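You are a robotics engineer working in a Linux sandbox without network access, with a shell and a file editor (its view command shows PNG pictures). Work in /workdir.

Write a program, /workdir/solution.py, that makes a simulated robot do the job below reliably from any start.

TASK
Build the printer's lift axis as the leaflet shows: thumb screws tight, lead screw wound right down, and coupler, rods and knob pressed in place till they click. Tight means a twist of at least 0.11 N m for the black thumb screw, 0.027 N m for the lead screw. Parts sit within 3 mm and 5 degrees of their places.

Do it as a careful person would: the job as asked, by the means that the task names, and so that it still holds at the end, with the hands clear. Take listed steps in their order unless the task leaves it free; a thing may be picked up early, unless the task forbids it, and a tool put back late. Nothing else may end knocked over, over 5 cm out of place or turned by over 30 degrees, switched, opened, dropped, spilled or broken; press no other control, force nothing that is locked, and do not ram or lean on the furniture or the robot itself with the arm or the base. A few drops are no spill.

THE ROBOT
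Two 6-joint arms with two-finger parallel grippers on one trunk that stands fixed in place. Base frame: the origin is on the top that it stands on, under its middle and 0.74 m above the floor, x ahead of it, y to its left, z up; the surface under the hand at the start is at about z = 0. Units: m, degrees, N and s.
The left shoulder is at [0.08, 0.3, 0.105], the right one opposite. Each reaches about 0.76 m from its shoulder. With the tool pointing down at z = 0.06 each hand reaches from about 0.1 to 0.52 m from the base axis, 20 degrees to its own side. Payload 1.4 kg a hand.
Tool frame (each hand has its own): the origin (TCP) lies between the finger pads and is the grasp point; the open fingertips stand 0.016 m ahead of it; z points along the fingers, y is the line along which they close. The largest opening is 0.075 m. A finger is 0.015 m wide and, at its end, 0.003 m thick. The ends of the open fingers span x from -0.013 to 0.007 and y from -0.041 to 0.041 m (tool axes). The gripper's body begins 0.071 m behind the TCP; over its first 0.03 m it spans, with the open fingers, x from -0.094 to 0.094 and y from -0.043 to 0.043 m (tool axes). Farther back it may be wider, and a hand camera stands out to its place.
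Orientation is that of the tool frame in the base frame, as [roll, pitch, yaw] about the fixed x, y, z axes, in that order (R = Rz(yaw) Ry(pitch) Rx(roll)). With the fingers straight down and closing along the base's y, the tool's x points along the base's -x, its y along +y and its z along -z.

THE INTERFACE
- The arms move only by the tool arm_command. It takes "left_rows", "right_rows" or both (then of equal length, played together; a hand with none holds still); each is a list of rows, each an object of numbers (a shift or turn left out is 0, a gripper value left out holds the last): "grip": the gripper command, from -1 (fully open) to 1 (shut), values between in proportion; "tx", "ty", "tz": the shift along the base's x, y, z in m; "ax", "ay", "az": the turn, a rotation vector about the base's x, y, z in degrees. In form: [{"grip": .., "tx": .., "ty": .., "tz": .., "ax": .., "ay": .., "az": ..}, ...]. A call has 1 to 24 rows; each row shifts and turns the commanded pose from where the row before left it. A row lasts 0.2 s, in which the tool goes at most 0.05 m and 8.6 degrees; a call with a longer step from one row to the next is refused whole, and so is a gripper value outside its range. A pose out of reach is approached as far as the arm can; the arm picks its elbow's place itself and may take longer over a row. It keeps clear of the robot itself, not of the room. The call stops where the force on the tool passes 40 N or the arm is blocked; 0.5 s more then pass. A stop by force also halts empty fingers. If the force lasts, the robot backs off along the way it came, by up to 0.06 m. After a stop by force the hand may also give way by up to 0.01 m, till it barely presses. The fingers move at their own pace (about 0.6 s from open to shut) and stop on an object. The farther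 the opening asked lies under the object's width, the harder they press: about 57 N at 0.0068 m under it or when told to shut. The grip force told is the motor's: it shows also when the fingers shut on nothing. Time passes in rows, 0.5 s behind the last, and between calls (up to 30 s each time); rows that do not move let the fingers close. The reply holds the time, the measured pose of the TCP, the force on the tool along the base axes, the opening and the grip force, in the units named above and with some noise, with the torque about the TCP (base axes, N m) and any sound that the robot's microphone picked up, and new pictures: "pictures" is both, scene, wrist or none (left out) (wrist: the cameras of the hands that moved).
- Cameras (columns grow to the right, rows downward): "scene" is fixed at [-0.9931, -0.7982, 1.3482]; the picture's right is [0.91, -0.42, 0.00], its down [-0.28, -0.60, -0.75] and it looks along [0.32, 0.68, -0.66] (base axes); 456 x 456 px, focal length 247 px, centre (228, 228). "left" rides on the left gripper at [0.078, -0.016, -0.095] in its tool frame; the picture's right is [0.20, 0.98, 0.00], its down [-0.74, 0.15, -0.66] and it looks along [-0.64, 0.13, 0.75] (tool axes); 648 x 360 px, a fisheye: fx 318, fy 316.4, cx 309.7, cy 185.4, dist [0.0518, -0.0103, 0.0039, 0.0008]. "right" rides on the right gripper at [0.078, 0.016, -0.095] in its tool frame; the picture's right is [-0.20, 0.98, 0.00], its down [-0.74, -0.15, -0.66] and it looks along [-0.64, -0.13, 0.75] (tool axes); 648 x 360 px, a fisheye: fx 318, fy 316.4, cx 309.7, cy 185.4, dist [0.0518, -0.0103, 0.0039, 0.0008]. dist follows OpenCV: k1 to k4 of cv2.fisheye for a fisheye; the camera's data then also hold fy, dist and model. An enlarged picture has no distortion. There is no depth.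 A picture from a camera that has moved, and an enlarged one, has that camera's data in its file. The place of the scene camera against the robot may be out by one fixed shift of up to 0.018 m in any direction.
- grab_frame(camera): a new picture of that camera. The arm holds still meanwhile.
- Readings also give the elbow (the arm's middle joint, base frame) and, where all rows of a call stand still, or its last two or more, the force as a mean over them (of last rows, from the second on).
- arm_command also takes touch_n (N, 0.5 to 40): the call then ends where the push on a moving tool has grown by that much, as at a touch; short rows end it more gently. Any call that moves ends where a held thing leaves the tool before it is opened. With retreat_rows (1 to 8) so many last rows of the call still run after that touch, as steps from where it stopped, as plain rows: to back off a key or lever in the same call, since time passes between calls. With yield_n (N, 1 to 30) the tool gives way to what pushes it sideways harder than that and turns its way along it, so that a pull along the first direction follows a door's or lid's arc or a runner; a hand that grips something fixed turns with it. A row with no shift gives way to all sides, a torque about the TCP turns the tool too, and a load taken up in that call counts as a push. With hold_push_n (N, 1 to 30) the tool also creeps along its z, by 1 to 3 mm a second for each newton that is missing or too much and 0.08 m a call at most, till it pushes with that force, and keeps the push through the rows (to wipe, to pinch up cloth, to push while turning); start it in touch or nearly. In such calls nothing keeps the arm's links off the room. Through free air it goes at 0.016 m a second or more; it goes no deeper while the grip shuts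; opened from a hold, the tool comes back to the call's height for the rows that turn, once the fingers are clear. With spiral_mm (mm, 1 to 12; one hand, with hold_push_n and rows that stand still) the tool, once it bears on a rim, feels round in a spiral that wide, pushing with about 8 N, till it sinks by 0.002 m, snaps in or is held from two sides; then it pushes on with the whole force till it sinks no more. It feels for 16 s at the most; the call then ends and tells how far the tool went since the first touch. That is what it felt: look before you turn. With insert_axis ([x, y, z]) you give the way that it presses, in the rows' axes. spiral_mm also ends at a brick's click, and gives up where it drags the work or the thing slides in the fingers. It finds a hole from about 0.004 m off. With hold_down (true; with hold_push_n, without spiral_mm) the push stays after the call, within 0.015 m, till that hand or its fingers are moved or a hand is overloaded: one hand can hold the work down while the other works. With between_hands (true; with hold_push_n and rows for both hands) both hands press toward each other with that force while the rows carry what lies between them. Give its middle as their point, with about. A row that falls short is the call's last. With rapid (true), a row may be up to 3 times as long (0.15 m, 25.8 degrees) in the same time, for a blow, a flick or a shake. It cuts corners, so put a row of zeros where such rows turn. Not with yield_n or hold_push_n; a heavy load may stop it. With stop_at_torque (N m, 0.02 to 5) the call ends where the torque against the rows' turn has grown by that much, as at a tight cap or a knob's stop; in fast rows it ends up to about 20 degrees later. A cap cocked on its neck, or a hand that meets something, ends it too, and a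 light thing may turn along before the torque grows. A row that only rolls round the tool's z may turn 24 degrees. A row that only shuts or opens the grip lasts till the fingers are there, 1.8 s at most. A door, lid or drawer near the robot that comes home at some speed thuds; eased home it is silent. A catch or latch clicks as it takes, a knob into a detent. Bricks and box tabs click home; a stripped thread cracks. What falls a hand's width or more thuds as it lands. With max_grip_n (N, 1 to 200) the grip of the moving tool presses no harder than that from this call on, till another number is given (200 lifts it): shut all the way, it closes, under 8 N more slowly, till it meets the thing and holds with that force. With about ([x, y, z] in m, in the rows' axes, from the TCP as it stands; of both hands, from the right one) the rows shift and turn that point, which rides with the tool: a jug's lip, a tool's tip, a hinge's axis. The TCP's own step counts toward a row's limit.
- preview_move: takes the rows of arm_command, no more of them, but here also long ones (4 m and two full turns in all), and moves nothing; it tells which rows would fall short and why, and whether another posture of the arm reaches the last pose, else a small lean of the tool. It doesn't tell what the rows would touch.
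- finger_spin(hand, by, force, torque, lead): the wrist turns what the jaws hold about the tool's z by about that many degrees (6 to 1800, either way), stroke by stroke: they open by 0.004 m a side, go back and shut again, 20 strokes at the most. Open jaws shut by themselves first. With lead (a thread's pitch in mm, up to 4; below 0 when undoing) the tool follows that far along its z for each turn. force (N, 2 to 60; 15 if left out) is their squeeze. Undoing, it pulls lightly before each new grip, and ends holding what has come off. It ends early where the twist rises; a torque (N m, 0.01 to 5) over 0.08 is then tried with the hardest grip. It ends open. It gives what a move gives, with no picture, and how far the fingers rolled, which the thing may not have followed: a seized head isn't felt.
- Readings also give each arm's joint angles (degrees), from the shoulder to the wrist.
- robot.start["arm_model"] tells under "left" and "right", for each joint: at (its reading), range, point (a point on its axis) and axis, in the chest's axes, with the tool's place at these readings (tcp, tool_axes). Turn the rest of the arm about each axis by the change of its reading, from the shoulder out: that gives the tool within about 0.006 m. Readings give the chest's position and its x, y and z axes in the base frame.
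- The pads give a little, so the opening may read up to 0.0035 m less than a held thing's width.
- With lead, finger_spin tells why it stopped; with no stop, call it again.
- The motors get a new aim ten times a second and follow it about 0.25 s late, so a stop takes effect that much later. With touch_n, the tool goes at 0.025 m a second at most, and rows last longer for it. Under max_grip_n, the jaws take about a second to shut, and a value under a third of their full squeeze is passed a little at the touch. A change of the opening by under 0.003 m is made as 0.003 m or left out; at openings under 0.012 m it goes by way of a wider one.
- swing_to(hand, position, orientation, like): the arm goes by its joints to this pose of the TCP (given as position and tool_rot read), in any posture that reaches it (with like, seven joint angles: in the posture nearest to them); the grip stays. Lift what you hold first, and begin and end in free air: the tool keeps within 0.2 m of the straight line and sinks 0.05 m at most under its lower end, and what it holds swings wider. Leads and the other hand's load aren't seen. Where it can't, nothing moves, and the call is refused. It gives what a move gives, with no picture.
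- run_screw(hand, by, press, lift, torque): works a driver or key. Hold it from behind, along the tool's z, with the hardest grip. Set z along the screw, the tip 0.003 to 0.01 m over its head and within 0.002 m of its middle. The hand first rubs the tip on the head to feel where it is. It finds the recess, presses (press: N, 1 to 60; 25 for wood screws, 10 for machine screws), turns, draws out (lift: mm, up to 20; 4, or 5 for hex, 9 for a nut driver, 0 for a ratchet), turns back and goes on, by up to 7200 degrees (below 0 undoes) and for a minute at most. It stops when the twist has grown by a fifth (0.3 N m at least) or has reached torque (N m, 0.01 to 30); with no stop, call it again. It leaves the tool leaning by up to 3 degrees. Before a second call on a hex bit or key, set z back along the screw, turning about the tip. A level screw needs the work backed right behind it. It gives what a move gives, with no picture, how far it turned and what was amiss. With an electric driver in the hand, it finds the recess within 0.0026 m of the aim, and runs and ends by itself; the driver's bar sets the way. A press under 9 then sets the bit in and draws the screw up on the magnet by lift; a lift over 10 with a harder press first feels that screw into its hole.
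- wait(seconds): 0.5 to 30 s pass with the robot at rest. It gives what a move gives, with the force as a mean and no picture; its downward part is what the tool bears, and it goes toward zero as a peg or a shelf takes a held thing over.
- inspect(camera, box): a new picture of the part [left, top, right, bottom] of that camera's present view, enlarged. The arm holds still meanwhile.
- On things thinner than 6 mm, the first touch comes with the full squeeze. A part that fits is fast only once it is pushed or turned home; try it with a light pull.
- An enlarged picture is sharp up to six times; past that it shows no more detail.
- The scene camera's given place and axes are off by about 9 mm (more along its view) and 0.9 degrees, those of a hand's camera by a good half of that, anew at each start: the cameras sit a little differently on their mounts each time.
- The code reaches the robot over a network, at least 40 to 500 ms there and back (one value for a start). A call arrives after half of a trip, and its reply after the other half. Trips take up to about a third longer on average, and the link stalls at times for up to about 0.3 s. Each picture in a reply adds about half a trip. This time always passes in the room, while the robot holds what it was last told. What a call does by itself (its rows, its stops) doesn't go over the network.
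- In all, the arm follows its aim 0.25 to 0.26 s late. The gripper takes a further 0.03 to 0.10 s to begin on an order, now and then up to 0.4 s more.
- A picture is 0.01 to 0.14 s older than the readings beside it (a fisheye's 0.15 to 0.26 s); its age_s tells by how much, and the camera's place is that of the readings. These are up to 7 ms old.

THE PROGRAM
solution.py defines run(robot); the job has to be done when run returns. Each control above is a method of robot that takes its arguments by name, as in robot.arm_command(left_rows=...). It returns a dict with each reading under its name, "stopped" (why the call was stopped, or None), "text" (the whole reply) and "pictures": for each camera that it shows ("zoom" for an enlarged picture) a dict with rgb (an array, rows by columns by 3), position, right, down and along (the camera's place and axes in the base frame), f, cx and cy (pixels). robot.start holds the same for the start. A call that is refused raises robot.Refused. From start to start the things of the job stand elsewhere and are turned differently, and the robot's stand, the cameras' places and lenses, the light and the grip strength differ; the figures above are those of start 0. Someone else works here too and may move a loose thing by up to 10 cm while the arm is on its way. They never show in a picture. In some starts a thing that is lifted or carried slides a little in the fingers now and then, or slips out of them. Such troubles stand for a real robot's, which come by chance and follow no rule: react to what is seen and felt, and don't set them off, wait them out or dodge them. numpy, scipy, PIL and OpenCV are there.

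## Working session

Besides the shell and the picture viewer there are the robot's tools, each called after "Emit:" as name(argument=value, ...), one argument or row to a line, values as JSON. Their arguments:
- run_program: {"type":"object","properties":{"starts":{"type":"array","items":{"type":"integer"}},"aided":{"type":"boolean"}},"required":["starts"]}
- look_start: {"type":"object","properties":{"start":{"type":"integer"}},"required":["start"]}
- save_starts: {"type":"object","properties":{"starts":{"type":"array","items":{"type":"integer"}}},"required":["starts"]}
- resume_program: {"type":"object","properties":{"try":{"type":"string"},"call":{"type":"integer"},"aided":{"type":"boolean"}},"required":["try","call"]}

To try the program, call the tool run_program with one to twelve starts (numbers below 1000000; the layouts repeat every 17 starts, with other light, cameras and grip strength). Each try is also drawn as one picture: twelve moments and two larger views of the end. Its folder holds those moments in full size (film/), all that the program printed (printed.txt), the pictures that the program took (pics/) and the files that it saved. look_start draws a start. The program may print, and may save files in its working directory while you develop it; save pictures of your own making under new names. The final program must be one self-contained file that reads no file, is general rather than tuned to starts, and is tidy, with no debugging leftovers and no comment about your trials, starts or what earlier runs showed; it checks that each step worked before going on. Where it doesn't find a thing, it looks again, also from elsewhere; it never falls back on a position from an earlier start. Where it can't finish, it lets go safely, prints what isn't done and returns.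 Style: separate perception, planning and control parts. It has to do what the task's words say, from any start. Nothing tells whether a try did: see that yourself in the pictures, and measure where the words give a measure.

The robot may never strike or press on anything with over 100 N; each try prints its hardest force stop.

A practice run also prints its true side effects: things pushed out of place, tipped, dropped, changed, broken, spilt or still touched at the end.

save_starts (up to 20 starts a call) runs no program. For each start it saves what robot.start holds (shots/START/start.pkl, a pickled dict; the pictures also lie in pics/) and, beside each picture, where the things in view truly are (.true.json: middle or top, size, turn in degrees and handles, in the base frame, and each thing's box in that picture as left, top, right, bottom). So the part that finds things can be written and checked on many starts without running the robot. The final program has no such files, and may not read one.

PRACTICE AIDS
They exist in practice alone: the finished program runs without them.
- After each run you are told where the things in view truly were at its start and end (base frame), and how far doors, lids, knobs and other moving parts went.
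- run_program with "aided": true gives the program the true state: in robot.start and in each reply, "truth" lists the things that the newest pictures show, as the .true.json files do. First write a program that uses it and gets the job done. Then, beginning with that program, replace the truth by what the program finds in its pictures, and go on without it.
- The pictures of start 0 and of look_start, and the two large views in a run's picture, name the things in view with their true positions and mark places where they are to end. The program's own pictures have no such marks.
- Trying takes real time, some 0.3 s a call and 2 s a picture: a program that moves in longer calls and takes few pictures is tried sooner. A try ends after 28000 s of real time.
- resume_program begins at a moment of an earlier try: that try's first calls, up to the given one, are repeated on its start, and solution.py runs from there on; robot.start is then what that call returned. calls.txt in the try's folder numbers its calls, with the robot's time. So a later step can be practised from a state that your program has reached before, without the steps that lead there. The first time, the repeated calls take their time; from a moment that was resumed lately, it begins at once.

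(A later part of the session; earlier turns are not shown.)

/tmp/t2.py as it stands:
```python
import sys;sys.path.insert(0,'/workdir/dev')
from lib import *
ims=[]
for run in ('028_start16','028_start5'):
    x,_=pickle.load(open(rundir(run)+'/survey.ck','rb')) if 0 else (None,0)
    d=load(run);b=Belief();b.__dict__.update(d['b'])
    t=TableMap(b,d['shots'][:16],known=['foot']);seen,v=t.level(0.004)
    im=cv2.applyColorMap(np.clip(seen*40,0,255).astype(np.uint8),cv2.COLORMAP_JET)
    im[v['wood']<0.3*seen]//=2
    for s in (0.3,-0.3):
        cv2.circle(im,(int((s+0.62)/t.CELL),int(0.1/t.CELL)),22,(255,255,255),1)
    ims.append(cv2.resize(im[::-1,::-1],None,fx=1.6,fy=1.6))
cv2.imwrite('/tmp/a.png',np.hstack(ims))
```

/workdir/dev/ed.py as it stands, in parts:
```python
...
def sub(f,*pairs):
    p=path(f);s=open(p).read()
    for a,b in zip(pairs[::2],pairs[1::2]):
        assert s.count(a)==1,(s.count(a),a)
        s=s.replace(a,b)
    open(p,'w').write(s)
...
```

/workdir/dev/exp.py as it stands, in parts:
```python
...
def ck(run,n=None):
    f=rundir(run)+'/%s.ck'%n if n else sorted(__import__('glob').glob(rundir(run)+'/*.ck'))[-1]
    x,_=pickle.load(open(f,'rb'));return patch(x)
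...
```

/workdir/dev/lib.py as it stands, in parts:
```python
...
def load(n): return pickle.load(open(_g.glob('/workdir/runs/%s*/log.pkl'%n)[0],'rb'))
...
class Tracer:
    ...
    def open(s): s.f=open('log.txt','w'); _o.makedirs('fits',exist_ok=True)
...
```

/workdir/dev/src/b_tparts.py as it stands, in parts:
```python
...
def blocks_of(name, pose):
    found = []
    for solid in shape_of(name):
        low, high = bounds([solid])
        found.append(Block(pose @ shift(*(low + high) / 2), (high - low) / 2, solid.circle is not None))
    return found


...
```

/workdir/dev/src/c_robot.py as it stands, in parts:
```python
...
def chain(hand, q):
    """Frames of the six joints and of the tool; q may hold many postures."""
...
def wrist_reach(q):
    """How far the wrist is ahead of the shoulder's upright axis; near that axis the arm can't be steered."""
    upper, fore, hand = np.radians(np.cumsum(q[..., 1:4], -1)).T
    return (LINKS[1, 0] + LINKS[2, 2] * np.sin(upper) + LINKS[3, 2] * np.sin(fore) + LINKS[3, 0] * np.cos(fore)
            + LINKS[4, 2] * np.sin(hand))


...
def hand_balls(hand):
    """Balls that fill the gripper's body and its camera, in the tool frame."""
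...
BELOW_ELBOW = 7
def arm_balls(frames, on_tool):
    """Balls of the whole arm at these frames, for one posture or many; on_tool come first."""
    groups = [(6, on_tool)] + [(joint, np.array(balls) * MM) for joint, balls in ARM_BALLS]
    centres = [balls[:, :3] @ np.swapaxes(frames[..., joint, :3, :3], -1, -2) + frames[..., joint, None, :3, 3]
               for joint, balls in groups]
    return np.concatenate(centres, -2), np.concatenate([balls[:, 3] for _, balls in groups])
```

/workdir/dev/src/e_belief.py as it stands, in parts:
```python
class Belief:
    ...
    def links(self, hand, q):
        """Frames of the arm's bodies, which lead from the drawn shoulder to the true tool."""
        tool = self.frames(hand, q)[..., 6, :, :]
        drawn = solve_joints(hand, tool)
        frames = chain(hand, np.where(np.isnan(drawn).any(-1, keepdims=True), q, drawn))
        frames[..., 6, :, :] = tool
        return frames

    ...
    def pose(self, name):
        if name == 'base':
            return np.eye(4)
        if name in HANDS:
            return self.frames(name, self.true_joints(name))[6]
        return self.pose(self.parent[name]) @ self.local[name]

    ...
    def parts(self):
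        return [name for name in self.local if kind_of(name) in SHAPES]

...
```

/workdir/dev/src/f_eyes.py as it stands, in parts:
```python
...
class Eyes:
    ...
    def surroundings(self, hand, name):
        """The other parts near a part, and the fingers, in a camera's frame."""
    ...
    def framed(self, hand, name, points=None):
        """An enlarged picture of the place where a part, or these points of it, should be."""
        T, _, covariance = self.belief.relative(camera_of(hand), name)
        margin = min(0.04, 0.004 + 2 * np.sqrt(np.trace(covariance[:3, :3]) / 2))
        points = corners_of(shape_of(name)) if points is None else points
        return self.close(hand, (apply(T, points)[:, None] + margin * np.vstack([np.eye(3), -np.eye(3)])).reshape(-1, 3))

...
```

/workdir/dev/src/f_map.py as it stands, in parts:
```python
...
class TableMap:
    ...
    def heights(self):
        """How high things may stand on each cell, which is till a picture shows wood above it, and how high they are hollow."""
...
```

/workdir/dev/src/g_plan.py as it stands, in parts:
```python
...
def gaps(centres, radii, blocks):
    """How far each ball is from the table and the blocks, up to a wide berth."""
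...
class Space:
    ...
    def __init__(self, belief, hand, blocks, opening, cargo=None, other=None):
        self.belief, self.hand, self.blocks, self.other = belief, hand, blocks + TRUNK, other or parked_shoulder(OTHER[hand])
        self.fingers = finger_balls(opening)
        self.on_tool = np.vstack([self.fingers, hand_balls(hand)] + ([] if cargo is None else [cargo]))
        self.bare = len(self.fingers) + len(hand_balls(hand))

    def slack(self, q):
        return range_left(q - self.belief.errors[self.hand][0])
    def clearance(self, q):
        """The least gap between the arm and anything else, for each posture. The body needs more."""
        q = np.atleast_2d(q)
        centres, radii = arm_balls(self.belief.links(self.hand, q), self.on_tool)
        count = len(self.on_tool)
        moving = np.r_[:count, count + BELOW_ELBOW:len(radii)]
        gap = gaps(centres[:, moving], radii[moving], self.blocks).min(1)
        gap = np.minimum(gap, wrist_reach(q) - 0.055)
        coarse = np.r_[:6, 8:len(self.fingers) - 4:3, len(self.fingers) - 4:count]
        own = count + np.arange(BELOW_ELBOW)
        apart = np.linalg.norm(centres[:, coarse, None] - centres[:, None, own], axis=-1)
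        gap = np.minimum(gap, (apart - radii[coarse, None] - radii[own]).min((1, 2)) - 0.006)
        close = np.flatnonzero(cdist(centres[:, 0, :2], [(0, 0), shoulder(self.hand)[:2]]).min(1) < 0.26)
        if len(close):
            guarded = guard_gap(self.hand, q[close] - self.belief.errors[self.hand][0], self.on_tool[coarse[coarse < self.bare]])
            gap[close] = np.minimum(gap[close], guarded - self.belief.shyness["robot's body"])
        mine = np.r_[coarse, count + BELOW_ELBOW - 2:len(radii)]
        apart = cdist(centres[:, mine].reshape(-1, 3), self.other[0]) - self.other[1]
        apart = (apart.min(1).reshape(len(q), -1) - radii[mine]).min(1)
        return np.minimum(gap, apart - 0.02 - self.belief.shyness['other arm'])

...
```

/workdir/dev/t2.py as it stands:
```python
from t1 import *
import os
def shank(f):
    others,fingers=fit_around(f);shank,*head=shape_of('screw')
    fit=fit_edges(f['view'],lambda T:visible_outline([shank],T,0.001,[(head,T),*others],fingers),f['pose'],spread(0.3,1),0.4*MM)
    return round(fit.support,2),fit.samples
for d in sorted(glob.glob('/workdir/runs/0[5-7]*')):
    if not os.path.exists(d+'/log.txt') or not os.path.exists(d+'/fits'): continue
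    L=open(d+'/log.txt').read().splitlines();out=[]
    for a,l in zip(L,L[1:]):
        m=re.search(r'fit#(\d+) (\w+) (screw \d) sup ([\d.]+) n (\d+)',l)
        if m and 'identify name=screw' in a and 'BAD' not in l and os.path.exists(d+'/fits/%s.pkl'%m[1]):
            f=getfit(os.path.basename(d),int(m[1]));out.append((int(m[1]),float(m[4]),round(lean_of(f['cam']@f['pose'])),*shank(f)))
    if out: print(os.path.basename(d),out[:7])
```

```bash
cd /workdir/dev; grep -l "leant" /workdir/runs/*/log.txt | tail; grep -n "leant" /workdir/runs/080_start172/log.txt | cut -c1-420 | head -8; grep -n "def \|^class " src/g_tgrasp.py src/e_belief.py src/j_job.py | cut -c1-150
```

```text
/workdir/runs/044_start2/log.txt
/workdir/runs/070_start138/log.txt
/workdir/runs/077_start155/log.txt
/workdir/runs/080_start172/log.txt
607:[1133 1734]   reply arm_command {} None ['the right upper arm leant on something, up to 4 N']
609:[1135 1736]   reply arm_command {} None ['the right upper arm leant on something, up to 23 N']
610:[1136 1738]   reply arm_command {} None ['the right upper arm leant on something, up to 23 N']
611:[1137 1739]   reply arm_command {} None ['the right upper arm leant on something, up to 29 N']
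612:[1138 1741]   reply arm_command {'max_grip_n': 200} None ['the right upper arm leant on something, up to 20 N']
614:[1139 1742]   reply arm_command {'max_grip_n': 200} None ['the right upper arm leant on something, up to 24 N']
615:[1140 1743]   reply arm_command {} None ['the right upper arm leant on something, up to 24 N']
621:[1152 1766]   reply arm_command {} None ['the right upper arm leant on something, up to 12 N']
src/g_tgrasp.py:3:class Hold:
src/g_tgrasp.py:12:    def __init__(self, width, heights, places=(0,), spare=13, way_out=(0, 0, -45), skews=(0,), turns=(0,), slants=(0,)):
src/g_tgrasp.py:23:    def narrow(self):
src/g_tgrasp.py:26:    def backed(self, poses, share=1.0):
src/g_tgrasp.py:29:    def grasps(self, name, pose=np.eye(4)):
src/g_tgrasp.py:65:def hold_of(name):
src/g_tgrasp.py:69:def holds_for(name, pose):
src/g_tgrasp.py:84:def squared(grasp):
src/g_tgrasp.py:90:def spins_of(name, pose, slants=(0,)):
src/g_tgrasp.py:98:class Seat:
src/g_tgrasp.py:104:    def __init__(self, pose, entries=(), guides=(), rest=0, fall=0, push=0, thread=None, parent='foot'):
src/g_tgrasp.py:109:    def falls(self):
src/g_tgrasp.py:113:class Thread:
src/g_tgrasp.py:118:    def __init__(self, pitch, hold, squeeze, twist=None, follow=0):
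src/g_tgrasp.py:122:class Move:
src/g_tgrasp.py:125:    def __init__(self, cost, hand, hold, grasp, spin, seat):
src/g_tgrasp.py:129:def cheapest(moves):
src/g_tgrasp.py:133:def station_costs(full, bare, hold, poses, rises, push, least_gap, least_slack):
src/g_tgrasp.py:157:class Planner:
src/g_tgrasp.py:160:    def __init__(self, link, belief):
src/g_tgrasp.py:164:    def boldly(self, plan, *arguments):
src/g_tgrasp.py:175:    def blocks(self, without=None):
src/g_tgrasp.py:178:    def body(self, hand, postures=()):
src/g_tgrasp.py:182:    def space(self, hand, others_postures=(), opening=None):
src/g_tgrasp.py:191:    def stations(self, hand, name, pose, hold, grasps, rises, spare, push=0):
src/g_tgrasp.py:200:    def lift_for(self, name):
src/g_tgrasp.py:206:    def misfit(self, name):
src/g_tgrasp.py:212:    def taking(self, hand, name, pose, hold, grasps):
src/g_tgrasp.py:215:    def leaving(self, hand, name, seat, hold, grasps):
src/g_tgrasp.py:231:    def delivery(self, hand, name, seat, hold):
src/g_tgrasp.py:236:    def respin(self, name, move):
src/g_tgrasp.py:241:    def jostling(self, name, before, after):
src/g_tgrasp.py:247:    def takes(self, name, pose, hold):
src/g_tgrasp.py:259:    def direct(self, name, takes, seat):
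src/g_tgrasp.py:271:    def pressing(self, name, seat):
src/g_tgrasp.py:281:    def free_spots(self, name, reach):
src/g_tgrasp.py:290:    def rests(self, name):
src/g_tgrasp.py:300:    def laid_out(self, name, rests, reach):
src/g_tgrasp.py:304:    def relay(self, name, takes):
src/g_tgrasp.py:315:    def holes_for(self, name):
src/g_tgrasp.py:321:    def hole_under(self, name):
src/g_tgrasp.py:330:    def refuge(self, hand, name, hold):
src/g_tgrasp.py:339:    def strain(self, foot):
src/g_tgrasp.py:352:    def foot_site(self):
src/g_tgrasp.py:363:    def transfer(self, name):
src/g_tgrasp.py:378:    def handier(self, name):
src/g_tgrasp.py:389:    def removal(self, name):
src/g_tgrasp.py:402:    def neighbours(self, name, pose):
src/g_tgrasp.py:409:    def clearing(self, name):
src/g_tgrasp.py:414:    def dragging(self, name):
src/g_tgrasp.py:432:    def fingering(self, hand, name, top, way):
src/g_tgrasp.py:445:    def lookouts(self, hand, target, distances, elevations, others_postures=(), berth=0.022, tried=(), along=None):
src/g_tgrasp.py:470:    def screening(self, target, sight):
src/g_tgrasp.py:480:    def crowding(self, target, eyes):
src/g_tgrasp.py:489:    def strokes(self, name, seat):
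src/e_belief.py:3:class Belief:
src/e_belief.py:16:    def __init__(self):
src/e_belief.py:28:    def allot(self, name, covariance):
src/e_belief.py:37:    def put(self, name, parent, pose, covariance):
src/e_belief.py:41:    def loosen(self, name, covariance):
src/e_belief.py:44:    def note_joints(self, hand, q, play=None):
src/e_belief.py:55:    def factors(self, hand, q, play):
src/e_belief.py:59:    def true_joints(self, hand):
src/e_belief.py:63:    def readings_for(self, hand, q, play=0.0):
src/e_belief.py:68:    def camera_then(self, hand, q, play):
src/e_belief.py:73:    def stand(self, hand):
src/e_belief.py:77:    def frames(self, hand, q):
src/e_belief.py:80:    def links(self, hand, q):
src/e_belief.py:88:    def solve(self, hand, poses):
src/e_belief.py:91:    def locate(self, name):
src/e_belief.py:105:    def pose(self, name):
src/e_belief.py:112:    def relative(self, a, b):
src/e_belief.py:118:    def reframe(self, name, change):
src/e_belief.py:124:    def snapshot(self):
src/e_belief.py:127:    def go_back(self, snapshot):
src/e_belief.py:130:    def forget(self, name):
src/e_belief.py:134:    def swap(self, a, b):
src/e_belief.py:138:    def parts(self):
src/e_belief.py:141:    def blocks(self, without=None):
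src/e_belief.py:144:    def setbacks(self):
src/e_belief.py:148:    def held_by(self, hand):
src/e_belief.py:151:    def hang(self, name, parent):
src/e_belief.py:159:    def absorb(self, J, prior, twist, information):
src/e_belief.py:171:    def constrain(self, a, b, pose, information):
src/e_belief.py:179:def played(play, change):
src/j_job.py:11:class Job:
src/j_job.py:14:    def __init__(self, robot):
src/j_job.py:34:    def run(self):
src/j_job.py:47:    def persist(self, action, *arguments):
src/j_job.py:61:    def recover(self, mishap, attempt):
src/j_job.py:80:    def free_long_part(self, hand):
src/j_job.py:90:    def note_fall(self, name):
src/j_job.py:98:    def set_down(self, hand):
src/j_job.py:106:    def withdraw(self):
src/j_job.py:118:    def catch_rolling(self):
src/j_job.py:126:    def bring_to_rest(self, name):
src/j_job.py:136:    def ready_foot(self):
src/j_job.py:154:    def fit(self, name):
src/j_job.py:170:    def straighten_strap(self):
src/j_job.py:182:    def sits(self, name):
src/j_job.py:193:    def check(self, name):
src/j_job.py:207:    def has_sunk(self, name):
src/j_job.py:216:    def fetch(self, name):
src/j_job.py:236:    def make_room(self, name):
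src/j_job.py:249:    def mind(self, names):
src/j_job.py:256:    def put(self, hand, name, seat):
src/j_job.py:262:    def work_on(self, name):
src/j_job.py:271:    def finish(self, fitting, stir=False):
src/j_job.py:283:    def tighten(self, name, stops):
src/j_job.py:293:    def seat_bushings(self, *names):
src/j_job.py:305:    def wind_down(self, name):
src/j_job.py:317:def run(robot):
```

```bash
cd /workdir/dev; sed -n 120,400p src/g_tgrasp.py; sed -n 596,622p /workdir/runs/080_start172/log.txt | cut -c1-260
```

```text
class Move:
    """A planned way to take a part: by which hand, under which spin of the part, and where it will be left."""

    def __init__(self, cost, hand, hold, grasp, spin, seat):
        self.cost, self.hand, self.hold, self.grasp, self.spin, self.seat = cost, hand, hold, grasp, spin, seat


def cheapest(moves):
    return min((move for move in moves if move and move.cost < np.inf), key=lambda move: move.cost, default=None)


def station_costs(full, bare, hold, poses, rises, push, least_gap, least_slack):
    """For tool poses at which a part is taken or left: how poor each is; inf where it can't be done.

    The open hand must be able to back off, the hand with the part to stand so much higher, and the
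    motors to aim far enough for the push. With a rise of 0 the part is known to fit into the hand."""
    stops = [(full, hold.backed(poses, share)) for share in (0, 0.33, 1) if share or 0 not in rises]
    stops += [(bare, moved(poses, rise * Z)) for rise in rises]
    cost = (np.degrees(np.arccos(np.clip(-poses[:, 2, 2], -1, 1))) / 32) ** 2
    alive = np.flatnonzero(np.all([full.slack(full.belief.solve(full.hand, stop)) > least_slack for _, stop in stops], 0))
    if push and len(alive):
        q = full.belief.solve(full.hand, poses[alive])
        ahead = yielding(full.hand, q, push)
        cost[alive] += 0.4 * np.maximum(0, 2 - full.slack(q + ahead)) + (push / strongest_push(full.hand, q)) ** 2
    for space, stop in stops:
        q, gap = space.postures(stop[alive], least_slack)
        good = gap >= least_gap
        alive, q, gap = alive[good], q[good], gap[good]
        cost[alive] += 0.6 * np.exp(-gap / 0.003) + 0.5 * np.exp(-space.slack(q) / 4)
        cost[alive] += 0.1 * (q[:, 4] / 40) ** 2 + space.ill_luck(q)
    result = np.full(len(poses), np.inf)
    result[alive] = cost[alive]
    return result


class Planner:
    """Chooses hands, grasps, viewpoints and spots on the table."""

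    def __init__(self, link, belief):
        self.link, self.belief, self.clutter, self.margins = link, belief, list(UNSEEN), MARGINS[0]
        self.may_brush = False

    def boldly(self, plan, *arguments):
        """Makes a plan with ever smaller margins till there is one; None if there is none."""
        try:
            for self.margins in MARGINS + BRUSHING * self.may_brush:
                result = plan(*arguments)
                if result is not None:
                    break
            return result
        finally:
            self.margins = MARGINS[0]

    def blocks(self, without=None):
        return self.clutter + self.belief.blocks(without)

    def body(self, hand, postures=()):
        q = np.vstack([self.belief.true_joints(hand), *postures])
        return body_balls(self.belief, hand, q, self.link.opening(hand))

    def space(self, hand, others_postures=(), opening=None):
        """The room as it is now, and with the other arm also at these postures."""
        held, cargo = self.belief.held_by(hand), None
        if held:
            cargo = part_balls(held)
            cargo[:, :3] = apply(self.belief.local[held], cargo[:, :3])
        return Space(self.belief, hand, self.blocks(held), opening or self.link.opening(hand), cargo,
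                     self.body(OTHER[hand], others_postures))

    def stations(self, hand, name, pose, hold, grasps, rises, spare, push=0):
        """For each grasp: the cost of taking or leaving a part at a pose, and the best spin for it."""
        spins, blocks, opening = spins_of(name, pose, hold.slants), self.blocks(name), hold.width + spare
        full = Space(self.belief, hand, blocks + blocks_of(name, pose), opening)
        poses = (pose @ spins @ grasps[:, None]).reshape(-1, 4, 4)
        cost = station_costs(full, Space(self.belief, hand, blocks, opening), hold, poses, rises, push, *self.margins)
        cost = cost.reshape(-1, len(spins))
        return cost.min(1), spins[cost.argmin(1)]

    def lift_for(self, name):
        """How far a part is raised to be free of what it stands in."""
        if self.belief.parent[name] == 'foot':
            return SEATS[name].top + HOVER - self.misfit(name)[0][2]
        return 0.032 if name in RACKED else 0.02

    def misfit(self, name):
        """How far a part on the foot lies from its seat, and by what angle it is turned from it."""
        T = inverse(SEATS[name].pose) @ self.belief.local[name]
        turned = wrap(yaw_of(T), 360 / symmetry_of(name)) if symmetry_of(name) else 0.0
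        return apply(T, middle_of(name)) - middle_of(name), float(np.hypot(lean_of(T), turned))

    def taking(self, hand, name, pose, hold, grasps):
        return self.stations(hand, name, pose, hold, grasps, [self.lift_for(name)], hold.spare)

    def leaving(self, hand, name, seat, hold, grasps):
        """For each grasp: the cost of bringing a part to its seat, its spin there and the height it is let go at."""
        cost, spins = np.full(len(grasps), np.inf), np.tile(np.eye(4), (len(grasps), 1, 1))
        heights = np.zeros(len(grasps))
        for fall in seat.falls():
            open_ = np.flatnonzero(cost > 90 * fall + 1)
            if len(open_):
                height = (0.0 if seat.push else seat.rest) + fall
                rises = np.linspace(0, seat.top + HOVER - height, 2 + int(seat.top / 0.04))
                pose = moved(self.belief.pose(seat.parent) @ seat.pose, height * Z)
                new, spin = self.stations(hand, name, pose, hold, grasps[open_], rises, SPARE_TO_LEAVE, seat.push / 2)
                better = new + 90 * fall < cost[open_]
                chosen = open_[better]
                cost[chosen], spins[chosen], heights[chosen] = new[better] + 90 * fall, spin[better], height
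        return cost, spins, heights

    def delivery(self, hand, name, seat, hold):
        """For a held part: the cost of bringing it to a seat, its spin there and the height it is let go at; or None."""
        (cost,), (spin,), (height,) = self.leaving(hand, name, seat, hold, inverse(self.belief.local[name])[None])
        return (cost, spin, height) if cost < np.inf else None

    def respin(self, name, move):
        """The spin under which a move's grasp takes a part as it lies now, or None."""
        (cost,), (spin,) = self.taking(move.hand, name, self.belief.pose(name), move.hold, move.grasp[None])
        return spin if cost < np.inf else None

    def jostling(self, name, before, after):
        """How deep a part that turns from one pose to another would swing into its neighbours."""
        balls = part_balls(name)
        then, now = gaps(np.array([apply(pose, balls[:, :3]) for pose in (before, after)]), balls[:, 3], self.blocks(name))
        return max(0.0, (np.minimum(then, 0.002) - now).max())

    def takes(self, name, pose, hold):
        """The ways to take a part from a pose: for each hand that can, the best grasps with their spins and costs."""
        (grasps, costs), found = hold.grasps(name, pose), []
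        for hand in HANDS if len(grasps) else ():
            take, spins = self.taking(hand, name, pose, hold, grasps)
            for i in np.flatnonzero(np.isfinite(take) & (np.abs(grasps[:, 2, 1]) > 0.1)):
                take[i] += 1500 * self.jostling(name, pose, pose @ spins[i] @ grasps[i] @ inverse(squared(grasps[i])))
            best = np.argsort(costs + take)[:min(160, np.isfinite(take).sum())]
            if len(best):
                found.append((hand, hold, grasps[best], spins[best], (costs + take)[best]))
        return found

    def direct(self, name, takes, seat):
        """The best of some ways to take a part by which it comes to a seat in one hand, also if it slides a little; or None."""
        moves = []
        for hand, hold, grasps, spins, costs in takes:
            held = np.array([squared(grasp) for grasp in grasps])
            total = costs + self.leaving(hand, name, seat, hold, held)[0]
            best = np.flatnonzero(total < total.min() + 1.2)
            for slide in SLIDES if seat.parent == 'foot' and len(best) > 1 else ():
                total[best] += 0.6 * np.isinf(self.leaving(hand, name, seat, hold, held[best] @ slide)[0])
            moves.append(Move(total.min(), hand, hold, grasps[total.argmin()], spins[total.argmin()], seat))
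        return cheapest(moves)

    def pressing(self, name, seat):
        """The best way to pinch a part that rests on its seat, so as to push it home; or None."""
        hold, moves = hold_of(name), []
        grasps, costs = hold.grasps(name)
        for hand in HANDS:
            cost, spins = self.stations(hand, name, self.belief.pose(name), hold, grasps, [], SPARE_TO_LEAVE, 2 * seat.push)
            best = (cost + costs).argmin()
            moves.append(Move(cost[best] + costs[best], hand, hold, grasps[best], spins[best], seat))
        return cheapest(moves)

    def free_spots(self, name, reach):
        """A few spots on the table with so much room for a part, near it and in good reach."""
        grid = np.array(list(itertools.product(np.arange(0.1, 0.46, 0.015), np.arange(-0.48, 0.48, 0.015), [0.008])))
        room = np.min([block.distance(grid) for block in self.blocks(name) + TRUNK], 0)
        spare = room - reach
        wishes = [self.belief.pose(name)[:2, 3], (0.28, 0.0), (0.38, 0.0), (0.32, 0.2), (0.32, -0.2), (0.2, 0.1), (0.2, -0.1)]
        cost = cdist(wishes, grid[:, :2]) + 4 * np.maximum(0, 0.035 - spare) + (spare < 0.008)
        return grid[np.unique(cost.argmin(1)), :2]

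    def rests(self, name):
        """Steady poses for a part on free spots of the table; one that is upside down is left to tip onto its side."""
        rests = [rest for rest in resting_poses(name)
                 if lean_of(rest) < 120 and abs(rest[2, 1]) < 0.5 and heart_of(name)[2] * rest[2, 2] < 2 * hold_of(name).width]
        if name in BARS and lean_of(self.belief.pose(name)) > 70:
            rests.append(stood_on_end(name))
        if is_upside_down(name, self.belief.pose(name)):
            rests = [laid_down(name, turn(Y, 108))]
        return self.laid_out(name, rests, reach_of(name))

    def laid_out(self, name, rests, reach):
        return [on_table(*spot, yaw) @ rest for spot, rest in itertools.product(self.free_spots(name, reach), rests)
                for yaw in yaws_of(name, rest, 45 if is_lying(rest) else 30)]

    def relay(self, name, takes):
        """The best move to a spot on the table from which a part can be brought on to its seat, or None."""
        moves = []
        for via in self.rests(name) if takes else ():
            first = self.direct(name, takes, Seat(via, parent='base'))
            if first and 0.5 * first.cost + 2 < min([np.inf] + [move.cost for move in moves]):
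                onward = self.direct(name, self.takes(name, via, hold_of(name)), SEATS[name])
                first.cost = 0.5 * first.cost + 2 + (onward.cost if onward else 20 + lean_of(via) / 20)
                moves.append(first)
        return cheapest(moves)

    def holes_for(self, name):
        """A part's hole in the stand, as a list of seats."""
        if name not in RACKED or 'stand' not in self.belief.local:
            return []
        return [Seat(RACKED[name], [(top_of('stand')[2] - RACKED[name][2, 3]) / MM], fall=5, parent='stand')]

    def hole_under(self, name):
        """The seat in whose hole a held part already stands, or None."""
        for seat in (SEATS[name], *self.holes_for(name)):
            T = inverse(seat.pose) @ self.belief.relative(seat.parent, name)[0]
            depth = seat.top - T[2, 3]
            if 0.003 < depth < seat.top - seat.rest + 0.006 and norm(T[:2, 3]) < 0.001 + 0.25 * depth and lean_of(T) < 8:
                return seat
        return None

    def refuge(self, hand, name, hold):
        """The best place to set a held part down: on the table, in its hole of the stand, or else on end; or None."""
        seats = [Seat(pose, parent='base', fall=16) for pose in self.rests(name)] + self.holes_for(name)
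        upright = [stood_on_end(name)] if is_long(name) or name in BARS else []
        on_end = [Seat(pose, parent='base') for pose in self.laid_out(name, upright, 0.03)]
        ways = [(self.delivery(hand, name, seat, hold), seat) for seat in seats + on_end]
        options = [(way[0] + 6 * (seat in on_end), seat) for way, seat in ways if way]
        return min(options, key=lambda option: option[0], default=(0, None))[1]

    def strain(self, foot):
        """The cost of the hardest part to fit with the foot at a pose; round parts can be fitted from any side."""
        before, worst = self.belief.snapshot(), 0.0
        self.belief.local['foot'] = foot
        for name, seat in SEATS.items():
            if symmetry_of(name) and worst < np.inf:
                grasps, costs = hold_of(name).grasps(name)
                totals = [costs + self.leaving(hand, name, seat, hold_of(name), grasps)[0] for hand in HANDS]
                worst = max(worst, np.min(totals))
            self.belief.put(name, 'foot', seat.pose, spread(1, 1))
        self.belief.go_back(before)
        return worst

    def foot_site(self):
        """A pose a little way off at which the foot serves better than where it stands, or None."""
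        foot, balls = self.belief.pose('foot'), part_balls('foot')
        best = (min(self.strain(foot), 99) - 1.5, None)
        ways = [(0, 0)] + [0.03 * np.array([np.cos(a), np.sin(a)]) for a in np.radians(np.arange(0, 360, 60))]
        for way, angle in itertools.product(ways, (0, 22, -22)) if best[0] > 4 else ():
            site = moved(foot, np.r_[way, 0.0]) @ turn(Z, angle)
            if gaps(apply(site, balls[:, :3] * [1, 1, 0]) + 0.01 * Z, 0.0, self.blocks('foot') + TRUNK).min() > 0.0095:
                best = min(best, (self.strain(site) + 10 * norm(way) + abs(angle) / 100, site), key=lambda option: option[0])
        return best[1]

    def transfer(self, name):
        """The next move that brings a part toward its seat, or None. Clutter mapped right at the part may be the part itself."""
        pose = self.belief.pose(name)
        for radius in (0.0, 0.016, 0.024, 0.034):
            if radius:
                self.clutter[0].carve(apply(pose, heart_of(name)), radius)
            for hold in holds_for(name, pose):
                takes = self.takes(name, pose, hold)
                move = self.direct(name, takes, SEATS[name]) if hold.width == hold_of(name).width else None
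                if move is None or move.cost > 9:
                    move = cheapest([move, self.relay(name, takes)])
                if move:
                    return move
        return None

    def handier(self, name):
        """The next move for a part, which first changes names with its twin if that is easier to take."""
        move, twin = self.transfer(name), name.replace('1', '2')
        if twin != name and self.belief.parent[name] == self.belief.parent.get(twin) == 'base' and (not move or move.cost > 6):
            self.belief.swap(name, twin)
            other = self.transfer(name)
            if other and (not move or other.cost < move.cost - 1):
                return other
            self.belief.swap(name, twin)
        return move

    def removal(self, name):
        """A move that brings a part to the first free spot that serves well, or None."""
        pose, moves = self.belief.pose(name), []
        for hold in holds_for(name, pose):
            takes = self.takes(name, pose, hold)
            for via in self.rests(name) if takes else ():
                moves.append(self.direct(name, takes, Seat(via, parent='base')))
                if moves[-1] and moves[-1].cost < min(costs.min() for *_, costs in takes) + 3.5:
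                    break
            if any(moves):
                break
        return cheapest(moves)
[1109 1706] enter name=top block attempt=4 push=0.0 past=0.9929 F=[-0.2 -0.7  2.9]
[1114 1713] enter name=top block attempt=5 push=0.0 past=0.7988 F=[0.2 1.  2.5]
[1122 1720] enter name=top block attempt=6 push=0.0 past=4.254 F=[0.7 0.1 0.5]
[1123 1721] stage lag=-0.7041 lat=[0.1 0.8] F=[-0.8  0.1 -1.2]
[1124 1723] lowered name=top block height=1.2326 floor=0.0 F=[-1.2  1.1  3.9] lat=[0.6 0.5]
[1127 1725] fit#320 right top block sup 0.84 n 177 surprise 1.1  [-0.5  0.1  1.2 -0.2  0.7  0. ]
[1128 1725] fit#321 left top block sup 0.77 n 209 surprise 3.2  [ 0.8 -0.4 -0.5 -0.7 -0.6 -0.2]
[1128 1725] check name=top block seen=True off=[ 0.4294 -0.0852  0.7535] angle=0.8648
[1128 1725] STEP fit the knob cpu 100 rss 500 foot [0.228, -0.158] -139 | lead screw [0, 0, 0]/0 | top block [0, -1, -1]/0
[1128 1725] move name=knob hand=right cost=2.9434 tilt=32.0 pinch=[0.    0.    0.011] relay=False
[1132 1734] fit#322 right knob sup 0.99 n 147 surprise 0.4  [ 0.4 -0.2  0.1  0.  -0.  -0. ]
[1133 1734]   reply arm_command {} None ['the right upper arm leant on something, up to 4 N']
[1134 1736] fit#323 right knob sup 0.99 n 147 surprise 0.7  [0.6 0.1 0.2 0.  0.  0. ]
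[1135 1736]   reply arm_command {} None ['the right upper arm leant on something, up to 23 N']
[1136 1738]   reply arm_command {} None ['the right upper arm leant on something, up to 23 N']
[1137 1739]   reply arm_command {} None ['the right upper arm leant on something, up to 29 N']
[1138 1741]   reply arm_command {'max_grip_n': 200} None ['the right upper arm leant on something, up to 20 N']
[1138 1742] gripped name=knob w=0.0 miss=[-2.1  2.5 27.5]
[1139 1742]   reply arm_command {'max_grip_n': 200} None ['the right upper arm leant on something, up to 24 N']
[1140 1743]   reply arm_command {} None ['the right upper arm leant on something, up to 24 N']
[1140 1745] MISHAP Missing the knob is not where it was ['fit', 'fetch', 'take', 'grasp', 'close_on']
[1146 1756] fit#324 left knob sup 1.00 n 147 surprise 1.1  [-1.1  1.  -0.3  0.1  0.  -0. ]
[1146 1756] move name=knob hand=right cost=3.1064 tilt=32.0 pinch=[0.    0.    0.011] relay=False
[1149 1764] fit#325 right knob sup 1.00 n 147 surprise 1.9  [ 1.9 -1.5  0.6  0.  -0.1 -0.1]
[1151 1766] fit#326 right knob sup 1.00 n 147 surprise 1.5  [-1.2  0.1 -0.3 -0.   0.   0. ]
[1152 1766]   reply arm_command {} None ['the right upper arm leant on something, up to 12 N']
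[1153 1768]   reply arm_command {} None ['the right upper arm leant on something, up to 11 N']
```

```bash
cd /workdir/dev; cat > t1.py <<'E'
from exp import *
import glob
def upper(b,hand,q,blocks):
    c,r=arm_balls(b.links(hand,np.atleast_2d(q)),np.zeros((0,4)));return gaps(c[:,3:7],r[3:7],blocks)
for k in (322,323,325,326):
    f=pickle.load(open('/workdir/runs/080_start172/fits/%d.pkl'%k,'rb'))
    c,r=arm_balls(chain(f['hand'],f['q'][None]),np.zeros((0,4)))
    print(k,f['q'].round(),c[0,3:7].round(3).tolist())
    for n,T in f['around']:
        g=gaps(c[:,3:7],r[3:7],blocks_of(n,f['cam']@T))
        if g.min()<0.029: print('   ',n,(g*1e3).round())
x=ck('085_start189');b=x.belief;P=x.planner
print(b.pose('foot')[:3,3],b.pose('knob')[:3,3],{n:b.parent[n] for n in b.parts()})
E
python3 t1.py
```

```text
322 [53. 47. 55. 44. -5. -7.] [[0.094, -0.255, 0.139], [0.116, -0.226, 0.173], [0.138, -0.197, 0.208], [0.162, -0.165, 0.245]]Traceback (most recent call last):
  File "/workdir/dev/t1.py", line 10, in <module>
    g=gaps(c[:,3:7],r[3:7],blocks_of(n,f['cam']@T))
                           ~~~~~~~~~^^^^^^^^^^^^^^
  File "/workdir/dev/src/b_tparts.py", line 77, in blocks_of
    for solid in shape_of(name):
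                 ~~~~~~~~^^^^^^
  File "/workdir/dev/src/b_tparts.py", line 42, in shape_of
    return SHAPES[kind_of(name)]
           ~~~~~~^^^^^^^^^^^^^^^
KeyError: 'left stand'
```

```bash
cd /workdir/dev; sed -i "s/    for n,T in f\['around'\]:/    for n,T in [a for a in f['around'] if a[0] in SEATS or a[0] in ('foot','stand')]:/" t1.py; python3 t1.py
```

```text
322 [53. 47. 55. 44. -5. -7.] [[0.094, -0.255, 0.139], [0.116, -0.226, 0.173], [0.138, -0.197, 0.208], [0.162, -0.165, 0.245]]
    top block [[30. 30.  8. 26.]]
    rod 2 [[30. 30. 26. 30.]]
323 [53. 52. 51. 43. -5. -7.] [[0.096, -0.252, 0.136], [0.119, -0.221, 0.166], [0.143, -0.189, 0.197], [0.169, -0.154, 0.231]]
    top block [[30. 30. -3. 13.]]
    rod 2 [[30. 30. 16. 26.]]
    lead screw [[30. 30. 30. 24.]]
325 [58. 51. 49. 49. 13. 24.] [[0.091, -0.25, 0.136], [0.112, -0.217, 0.168], [0.133, -0.184, 0.199], [0.155, -0.148, 0.233]]
    top block [[30. 30.  7. 23.]]
    rod 2 [[30. 30. 26. 30.]]
326 [57. 56. 46. 47. 13. 24.] [[0.094, -0.249, 0.133], [0.116, -0.214, 0.161], [0.139, -0.18, 0.19], [0.164, -0.142, 0.221]]
    top block [[30. 30. -2. 13.]]
    rod 2 [[30. 30. 18. 27.]]
    lead screw [[30. 30. 30. 27.]]
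[ 0.229  -0.1573 -0.    ] [ 0.4069  0.1768 -0.    ] {'foot': 'base', 'stand': 'base', 'carriage': 'base', 'strap': 'base', 'motor': 'base', 'knob': 'base', 'coupler': 'base', 'bushing 1': 'base', 'bushing 2': 'base', 'sleeve 1': 'base', 'sleeve 2': 'base', 'rod 1': 'stand', 'rod 2': 'stand', 'lead screw': 'stand', 'screw 1': 'stand', 'screw 2': 'base', 'top block': 'base'}
```

```bash
cd /workdir/dev; grep -n "^MARGINS\|^BRUSHING\|^UNSEEN" -A1 src/*.py | cut -c1-200; grep -n "BELOW_ELBOW" src/*.py | cut -c1-160; grep -n "view, (others, fingers) = self.framed(hand, name, np.outer" -B6 -A4 src/f_eyes.py; cat ed.py; cat plancheck.py | head -40
```

```text
src/g_tgrasp.py:61:MARGINS = ((0.0008, 1.5), (-0.001, 0.0), (-0.002, -1.5))
src/g_tgrasp.py:62:BRUSHING = ((-0.0045, -1.5),)
src/g_tgrasp.py-63-
--
src/i_skills.py:7:UNSEEN = [Block(shift(0.3, 0, 0.09), (1, 1, 0.09)), Block(shift(0.68, 0, 0.14), (0.3, 1, 0.135))]
src/i_skills.py-8-
src/c_robot.py:175:BELOW_ELBOW = 7
src/g_plan.py:113:        moving = np.r_[:count, count + BELOW_ELBOW:len(radii)]
src/g_plan.py:117:        own = count + np.arange(BELOW_ELBOW)
src/g_plan.py:124:        mine = np.r_[coarse, count + BELOW_ELBOW - 2:len(radii)]
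365-        if max(narrow, wide) < 0.17 or 0.45 < wide / narrow < 0.8:
366-            return None
367-        return bool((wide > 0.6 * narrow) == end[1])
368-
369-    def read_shaft(self, hand, name, heights):
370-        """The light on a long part at heights along it and where it can be seen, or None."""
371:        view, (others, fingers) = self.framed(hand, name, np.outer(np.linspace(heights[0], heights[-1], 16), Z)), self.surroundings(hand, name)
372-        return view and shaft_light(view, self.belief.relative(camera_of(hand), name)[0], heights, others + fingers)
373-
374-    def read_thread(self, hand, name, heights):
375-        shaft = self.read_shaft(hand, name, heights)
def path(f): return '/workdir/dev/'+(f if '/' in f or not f[1]=='_' else 'src/'+f)+('' if f.endswith('.py') else '.py')
def sub(f,*pairs):
    p=path(f);s=open(p).read()
    for a,b in zip(pairs[::2],pairs[1::2]):
        assert s.count(a)==1,(s.count(a),a)
        s=s.replace(a,b)
    open(p,'w').write(s)
def cut(f,a,b,new):
    p=path(f);s=open(p).read()
    assert s.count(a)==1,(s.count(a),a)
    i=s.index(a);j=s.index(b,i+1) if b else len(s);open(p,'w').write(s[:i]+new+s[j:])
from exp import *
class R: pass
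for s in map(int,sys.argv[1:]):
    r=R();r.start=pickle.load(open(f'/workdir/shots/{s}/start.pkl','rb'));x=setup(r);b=x.belief
    truth=layout_truth(s);from_truth(x,truth);out=[]
    for n,seat in SEATS.items():
        if n not in b.local: out.append(n+':ABSENT');b.put(n,'foot',seat.pose,spread(1,1));continue
        t=time.time();m=x.planner.transfer(n)
        if m:
            c,sp,hh=x.planner.leaving(m.hand,n,m.seat,m.hold,m.grasp[None])
            out.append('%s:%s %.1f t%.0f f%.0f (%.1fs)'%(n[:4]+'*'*(m.seat is not seat),m.hand[0],m.cost,180-lean_of(m.grasp),(hh[0]-seat.rest*(not seat.push))*1e3,time.time()-t))
        else: out.append(n[:4]+':NONE')
        b.put(n,'foot',seat.pose,spread(1,1))
        if n=='bushing 2':
            for k in ('bushing 1','bushing 2'): b.local[k]=moved(SEATS[k].pose,0.015*Z)
            m=x.planner.pressing('carriage',SEATS['carriage']);out.append('STIR '+('%s %.1f t%.0f'%(m.hand[0],m.cost,180-lean_of(m.grasp)) if m else 'NONE'))
            for k in ('bushing 1','bushing 2'): b.local[k]=SEATS[k].pose
        if seat.thread:
            t=time.time();b.local[n]=moved(seat.pose,seat.rest*Z);w=x.planner.strokes(n,seat);b.local[n]=seat.pose
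            out.append('wind %s t%.0f %d (%.1fs)'%(w[0][0],180-lean_of(w[1]),10*(len(w[2])-1),time.time()-t) if w else 'wind NONE')
    print(s,' | '.join(out))
```

```bash
cd /workdir/dev; grep -n "Space(\|\.clutter\|UNSEEN" src/*.py | cut -c1-200; sed -n 136,144p src/e_belief.py; grep -n "^class Block" -A22 src/*.py | cut -c1-170; sed -n 70,90p src/b_tparts.py
```

```text
src/g_tgrasp.py:161:        self.link, self.belief, self.clutter, self.margins = link, belief, list(UNSEEN), MARGINS[0]
src/g_tgrasp.py:176:        return self.clutter + self.belief.blocks(without)
src/g_tgrasp.py:188:        return Space(self.belief, hand, self.blocks(held), opening or self.link.opening(hand), cargo,
src/g_tgrasp.py:194:        full = Space(self.belief, hand, blocks + blocks_of(name, pose), opening)
src/g_tgrasp.py:196:        cost = station_costs(full, Space(self.belief, hand, blocks, opening), hold, poses, rises, push, *self.margins)
src/g_tgrasp.py:368:                self.clutter[0].carve(apply(pose, heart_of(name)), radius)
src/g_tgrasp.py:434:        space = Space(self.belief, hand, self.blocks(name), SHUT)
src/g_tgrasp.py:498:            space = Space(self.belief, hand, self.blocks(name), hold.width + hold.spare)
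src/i_skills.py:7:UNSEEN = [Block(shift(0.3, 0, 0.09), (1, 1, 0.09)), Block(shift(0.68, 0, 0.14), (0.3, 1, 0.135))]
src/j_find.py:72:        self.planner.clutter = [Clutter(TableMap(self.belief, self.shots, known=self.belief.parts()))]
src/j_find.py:75:            self.planner.clutter.append(Block(self.belief.pose('stand'), (0.11, 0.022, 0.18)))
src/j_find.py:80:            self.planner.clutter[0].thin(TableMap(self.belief, shots, known=self.belief.parts()))
src/j_find.py:134:        for merit, pose in (BarMap(self.belief, table.shots, self.planner.clutter[:1] + TRUNK).candidates(name) if long
src/j_find.py:343:        clutter = self.planner.clutter
src/j_find.py:348:                    self.planner.clutter = clutter + keep_off + [Block(shift(0.3, 0, 0), (1, 1, 0.065))]
src/j_find.py:351:                    self.planner.clutter = clutter + keep_off
src/j_find.py:353:                self.planner.clutter = clutter + keep_off if height > 0.07 else clutter
src/j_find.py:362:            self.planner.clutter = clutter
            table[a], table[b] = table[b], table[a]

    def parts(self):
        return [name for name in self.local if kind_of(name) in SHAPES]

    def blocks(self, without=None):
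        return [block for name in self.parts() if name != without for block in blocks_of(name, self.pose(name))]

    def setbacks(self):
src/b_tparts.py:59:class Block:
src/b_tparts.py-60-    """A box or an upright cylinder (in its own frame) that the arms keep clear of."""
src/b_tparts.py-61-
src/b_tparts.py-62-    def __init__(self, pose, half, is_round=False):
src/b_tparts.py-63-        self.pose, self.half, self.is_round = pose, np.array(half, float), is_round
src/b_tparts.py-64-        self.extent = np.abs(pose[:3, :3]) @ self.half
src/b_tparts.py-65-
src/b_tparts.py-66-    def distance(self, points):
src/b_tparts.py-67-        over = np.abs((points - self.pose[:3, 3]) @ self.pose[:3, :3])
src/b_tparts.py-68-        if self.is_round:
src/b_tparts.py-69-            over = np.c_[np.hypot(over[:, 0], over[:, 1]) - self.half[0], over[:, 2] - self.half[2]]
src/b_tparts.py-70-        else:
src/b_tparts.py-71-            over -= self.half
src/b_tparts.py-72-        return np.sqrt((np.maximum(over, 0) ** 2).sum(1)) + np.minimum(over.max(1), 0)
src/b_tparts.py-73-
src/b_tparts.py-74-
src/b_tparts.py-75-def blocks_of(name, pose):
src/b_tparts.py-76-    found = []
src/b_tparts.py-77-    for solid in shape_of(name):
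src/b_tparts.py-78-        low, high = bounds([solid])
src/b_tparts.py-79-        found.append(Block(pose @ shift(*(low + high) / 2), (high - low) / 2, solid.circle is not None))
src/b_tparts.py-80-    return found
src/b_tparts.py-81-
        else:
            over -= self.half
        return np.sqrt((np.maximum(over, 0) ** 2).sum(1)) + np.minimum(over.max(1), 0)


def blocks_of(name, pose):
    found = []
    for solid in shape_of(name):
        low, high = bounds([solid])
        found.append(Block(pose @ shift(*(low + high) / 2), (high - low) / 2, solid.circle is not None))
    return found


def part_balls(name):
    """Balls (x, y, z, radius) that fill a part."""
    balls = []
    for solid in shape_of(name):
        low, high = bounds([solid])
        radius = float(np.clip((high - low).min() / 2, 0.004, 0.011))
        spans = [np.linspace(a + radius, b - radius, 1 + int((b - a) / radius / 2)) if b - a > 2.4 * radius
                 else [(a + b) / 2] for a, b in zip(low, high)]
```

```bash
cd /workdir/dev; (timeout 100 python3 plancheck.py 2 > /tmp/before2.txt 2>&1); cat /tmp/before2.txt | cut -c1-900; cat > e1.py <<'E'
from ed import *
sub('g_plan',"""        self.bare = len(self.fingers) + len(hand_balls(hand))
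""","""        self.bare = len(self.fingers) + len(hand_balls(hand))
        self.tall = [block for block in blocks if block.extent[:2].max() < 0.1 < block.pose[2, 3] + block.extent[2]]
""",
'''        """The least gap between the arm and anything else, for each posture. The body needs more."""''',
'''        """The least gap between the arm and anything else, for each posture. The upper arm only meets tall parts."""''',
"""        moving = np.r_[:count, count + BELOW_ELBOW:len(radii)]
        gap = gaps(centres[:, moving], radii[moving], self.blocks).min(1)
        gap = np.minimum(gap, wrist_reach(q) - 0.055)
""","""        moving, upper = np.r_[:count, count + BELOW_ELBOW:len(radii)], count + BELOW_ELBOW - np.arange(1, 4)
        gap = np.min([gaps(centres[:, moving], radii[moving], self.blocks).min(1), wrist_reach(q) - 0.055,
                      gaps(centres[:, upper], radii[upper] + 0.006, self.tall).min(1)], 0)
""")
sub('f_eyes',"""        view, (others, fingers) = self.framed(hand, name, np.outer(np.linspace(heights[0], heights[-1], 16), Z)), self.surroundings(hand, name)
""","""        view = self.framed(hand, name, np.outer(np.linspace(heights[0], heights[-1], 16), Z))
        others, fingers = self.surroundings(hand, name)
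""")
E
python3 e1.py; timeout 100 python3 plancheck.py 2 | cut -c1-900; sed -n 335,363p src/j_find.py
```

```text
2 moto:r 0.6 t0 f0 (0.1s) | stra:r 1.5 t0 f0 (0.2s) | scre:r 0.4 t0 f0 (0.1s) | wind r t0 240 (0.2s) | scre:r 6.3 t44 f0 (0.2s) | wind r t0 240 (0.3s) | coup*:l 9.0 t90 f0 (6.0s) | rod :r 0.9 t10 f0 (0.2s) | rod :r 0.7 t10 f0 (0.3s) | slee:l 5.5 t44 f10 (0.9s) | sleeve 2:ABSENT | carr:r 2.9 t20 f10 (0.3s) | bush:r 1.7 t26 f0 (0.1s) | bushing 2:ABSENT | lead:r 1.2 t20 f0 (0.3s) | wind r t20 120 (0.2s) | top :r 2.3 t26 f0 (0.1s) | knob:r 2.9 t32 f0 (0.1s)
2 moto:r 0.6 t0 f0 (0.1s) | stra:r 1.5 t0 f0 (0.2s) | scre:r 0.4 t0 f0 (0.1s) | wind r t0 240 (0.2s) | scre:r 6.3 t44 f0 (0.2s) | wind r t0 240 (0.3s) | coup*:l 9.0 t90 f0 (6.0s) | rod :r 0.9 t10 f0 (0.2s) | rod :r 0.7 t10 f0 (0.3s) | slee:l 5.5 t44 f10 (1.0s) | sleeve 2:ABSENT | carr:r 2.9 t20 f10 (0.3s) | bush:r 1.7 t26 f0 (0.1s) | bushing 2:ABSENT | lead:r 1.2 t20 f0 (0.3s) | wind r t20 120 (0.2s) | top :r 2.3 t26 f0 (0.1s) | knob:l 4.5 t38 f0 (0.1s)
                if name not in self.belief.local:
                    self.belief.put(name, 'base', last, resting_doubts(name, last)[1])
                self.belief.reframe(name, turn(Z, 180 * (self.belief.pose(name)[:3, 0] @ last[:3, 0] < 0)))
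            for rider, pose in riders.items():
                self.belief.put(rider, name, pose, LOOSE_IN_HOLE)

    def scour(self, name, last, height):
        """Searches round the place where a part was last, then the whole table; the arms stay above its height."""
        clutter = self.planner.clutter
        try:
            for everywhere in (False, False, True) if last is not None else (True,):
                keep_off = [] if last is None else [Block(shift(*last), (*[0.12 + reach_of(name)] * 2, height), True)]
                if everywhere:
                    self.planner.clutter = clutter + keep_off + [Block(shift(0.3, 0, 0), (1, 1, 0.065))]
                    shots = self.look_round()
                else:
                    self.planner.clutter = clutter + keep_off
                    shots = self.look_over(last)
                self.planner.clutter = clutter + keep_off if height > 0.07 else clutter
                poses = self.candidates(TableMap(self.belief, shots, known=self.belief.parts()), name, last) if shots else []
                least_gap = -np.inf if last is None else 0.018 if is_long(name) and not everywhere else 0.0
                gap_at = lambda pose: clutter[0].distance(apply(pose, heart_of(name))[None] * [1, 1, 0])[0]
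                if self.find_among(name, [pose for pose in poses if gap_at(pose) > least_gap]):
                    if last is None:
                        clutter[0].erase(blocks_of(name, self.belief.pose(name)), 0.02)
                    return
        finally:
            self.planner.clutter = clutter
        raise Setback(f'the {name} is not to be found')
```

```bash
cd /workdir/dev; ls /workdir/shots | tr '\n' ' '; sed 's/^class R: pass/class R: pass\n_i=Space.__init__\ndef _j(s,*a,**k):\n    _i(s,*a,**k);s.tall=[]\nSpace.__init__=_j/' plancheck.py > t2.py; (OMP_NUM_THREADS=1 timeout 280 python3 t2.py $(seq 0 16) > /tmp/before.txt 2>&1 &) ; OMP_NUM_THREADS=1 timeout 280 python3 plancheck.py $(seq 0 16) > /tmp/after.txt 2>&1; sleep 5; python3 - <<'E'
import re
A=open('/tmp/before.txt').read().splitlines();B=open('/tmp/after.txt').read().splitlines();print(len(A),len(B))
for a,b in zip(A,B):
    s=lambda t:[re.sub(r' \(.*\)','',u) for u in t.split(' | ')]
    print(a[:2],[(u,v) for u,v in zip(s(a),s(b)) if u!=v])
E
```

```text
0 1 10 11 12 13 14 15 16 2 3 4 5 6 7 8 9 17 17
0  []
1  []
2  [('knob:r 2.9 t32 f0', 'knob:l 4.5 t38 f0')]
3  []
4  []
5  []
6  []
7  []
8  []
9  []
10 []
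11 []
12 []
13 []
14 []
15 []
16 []
```

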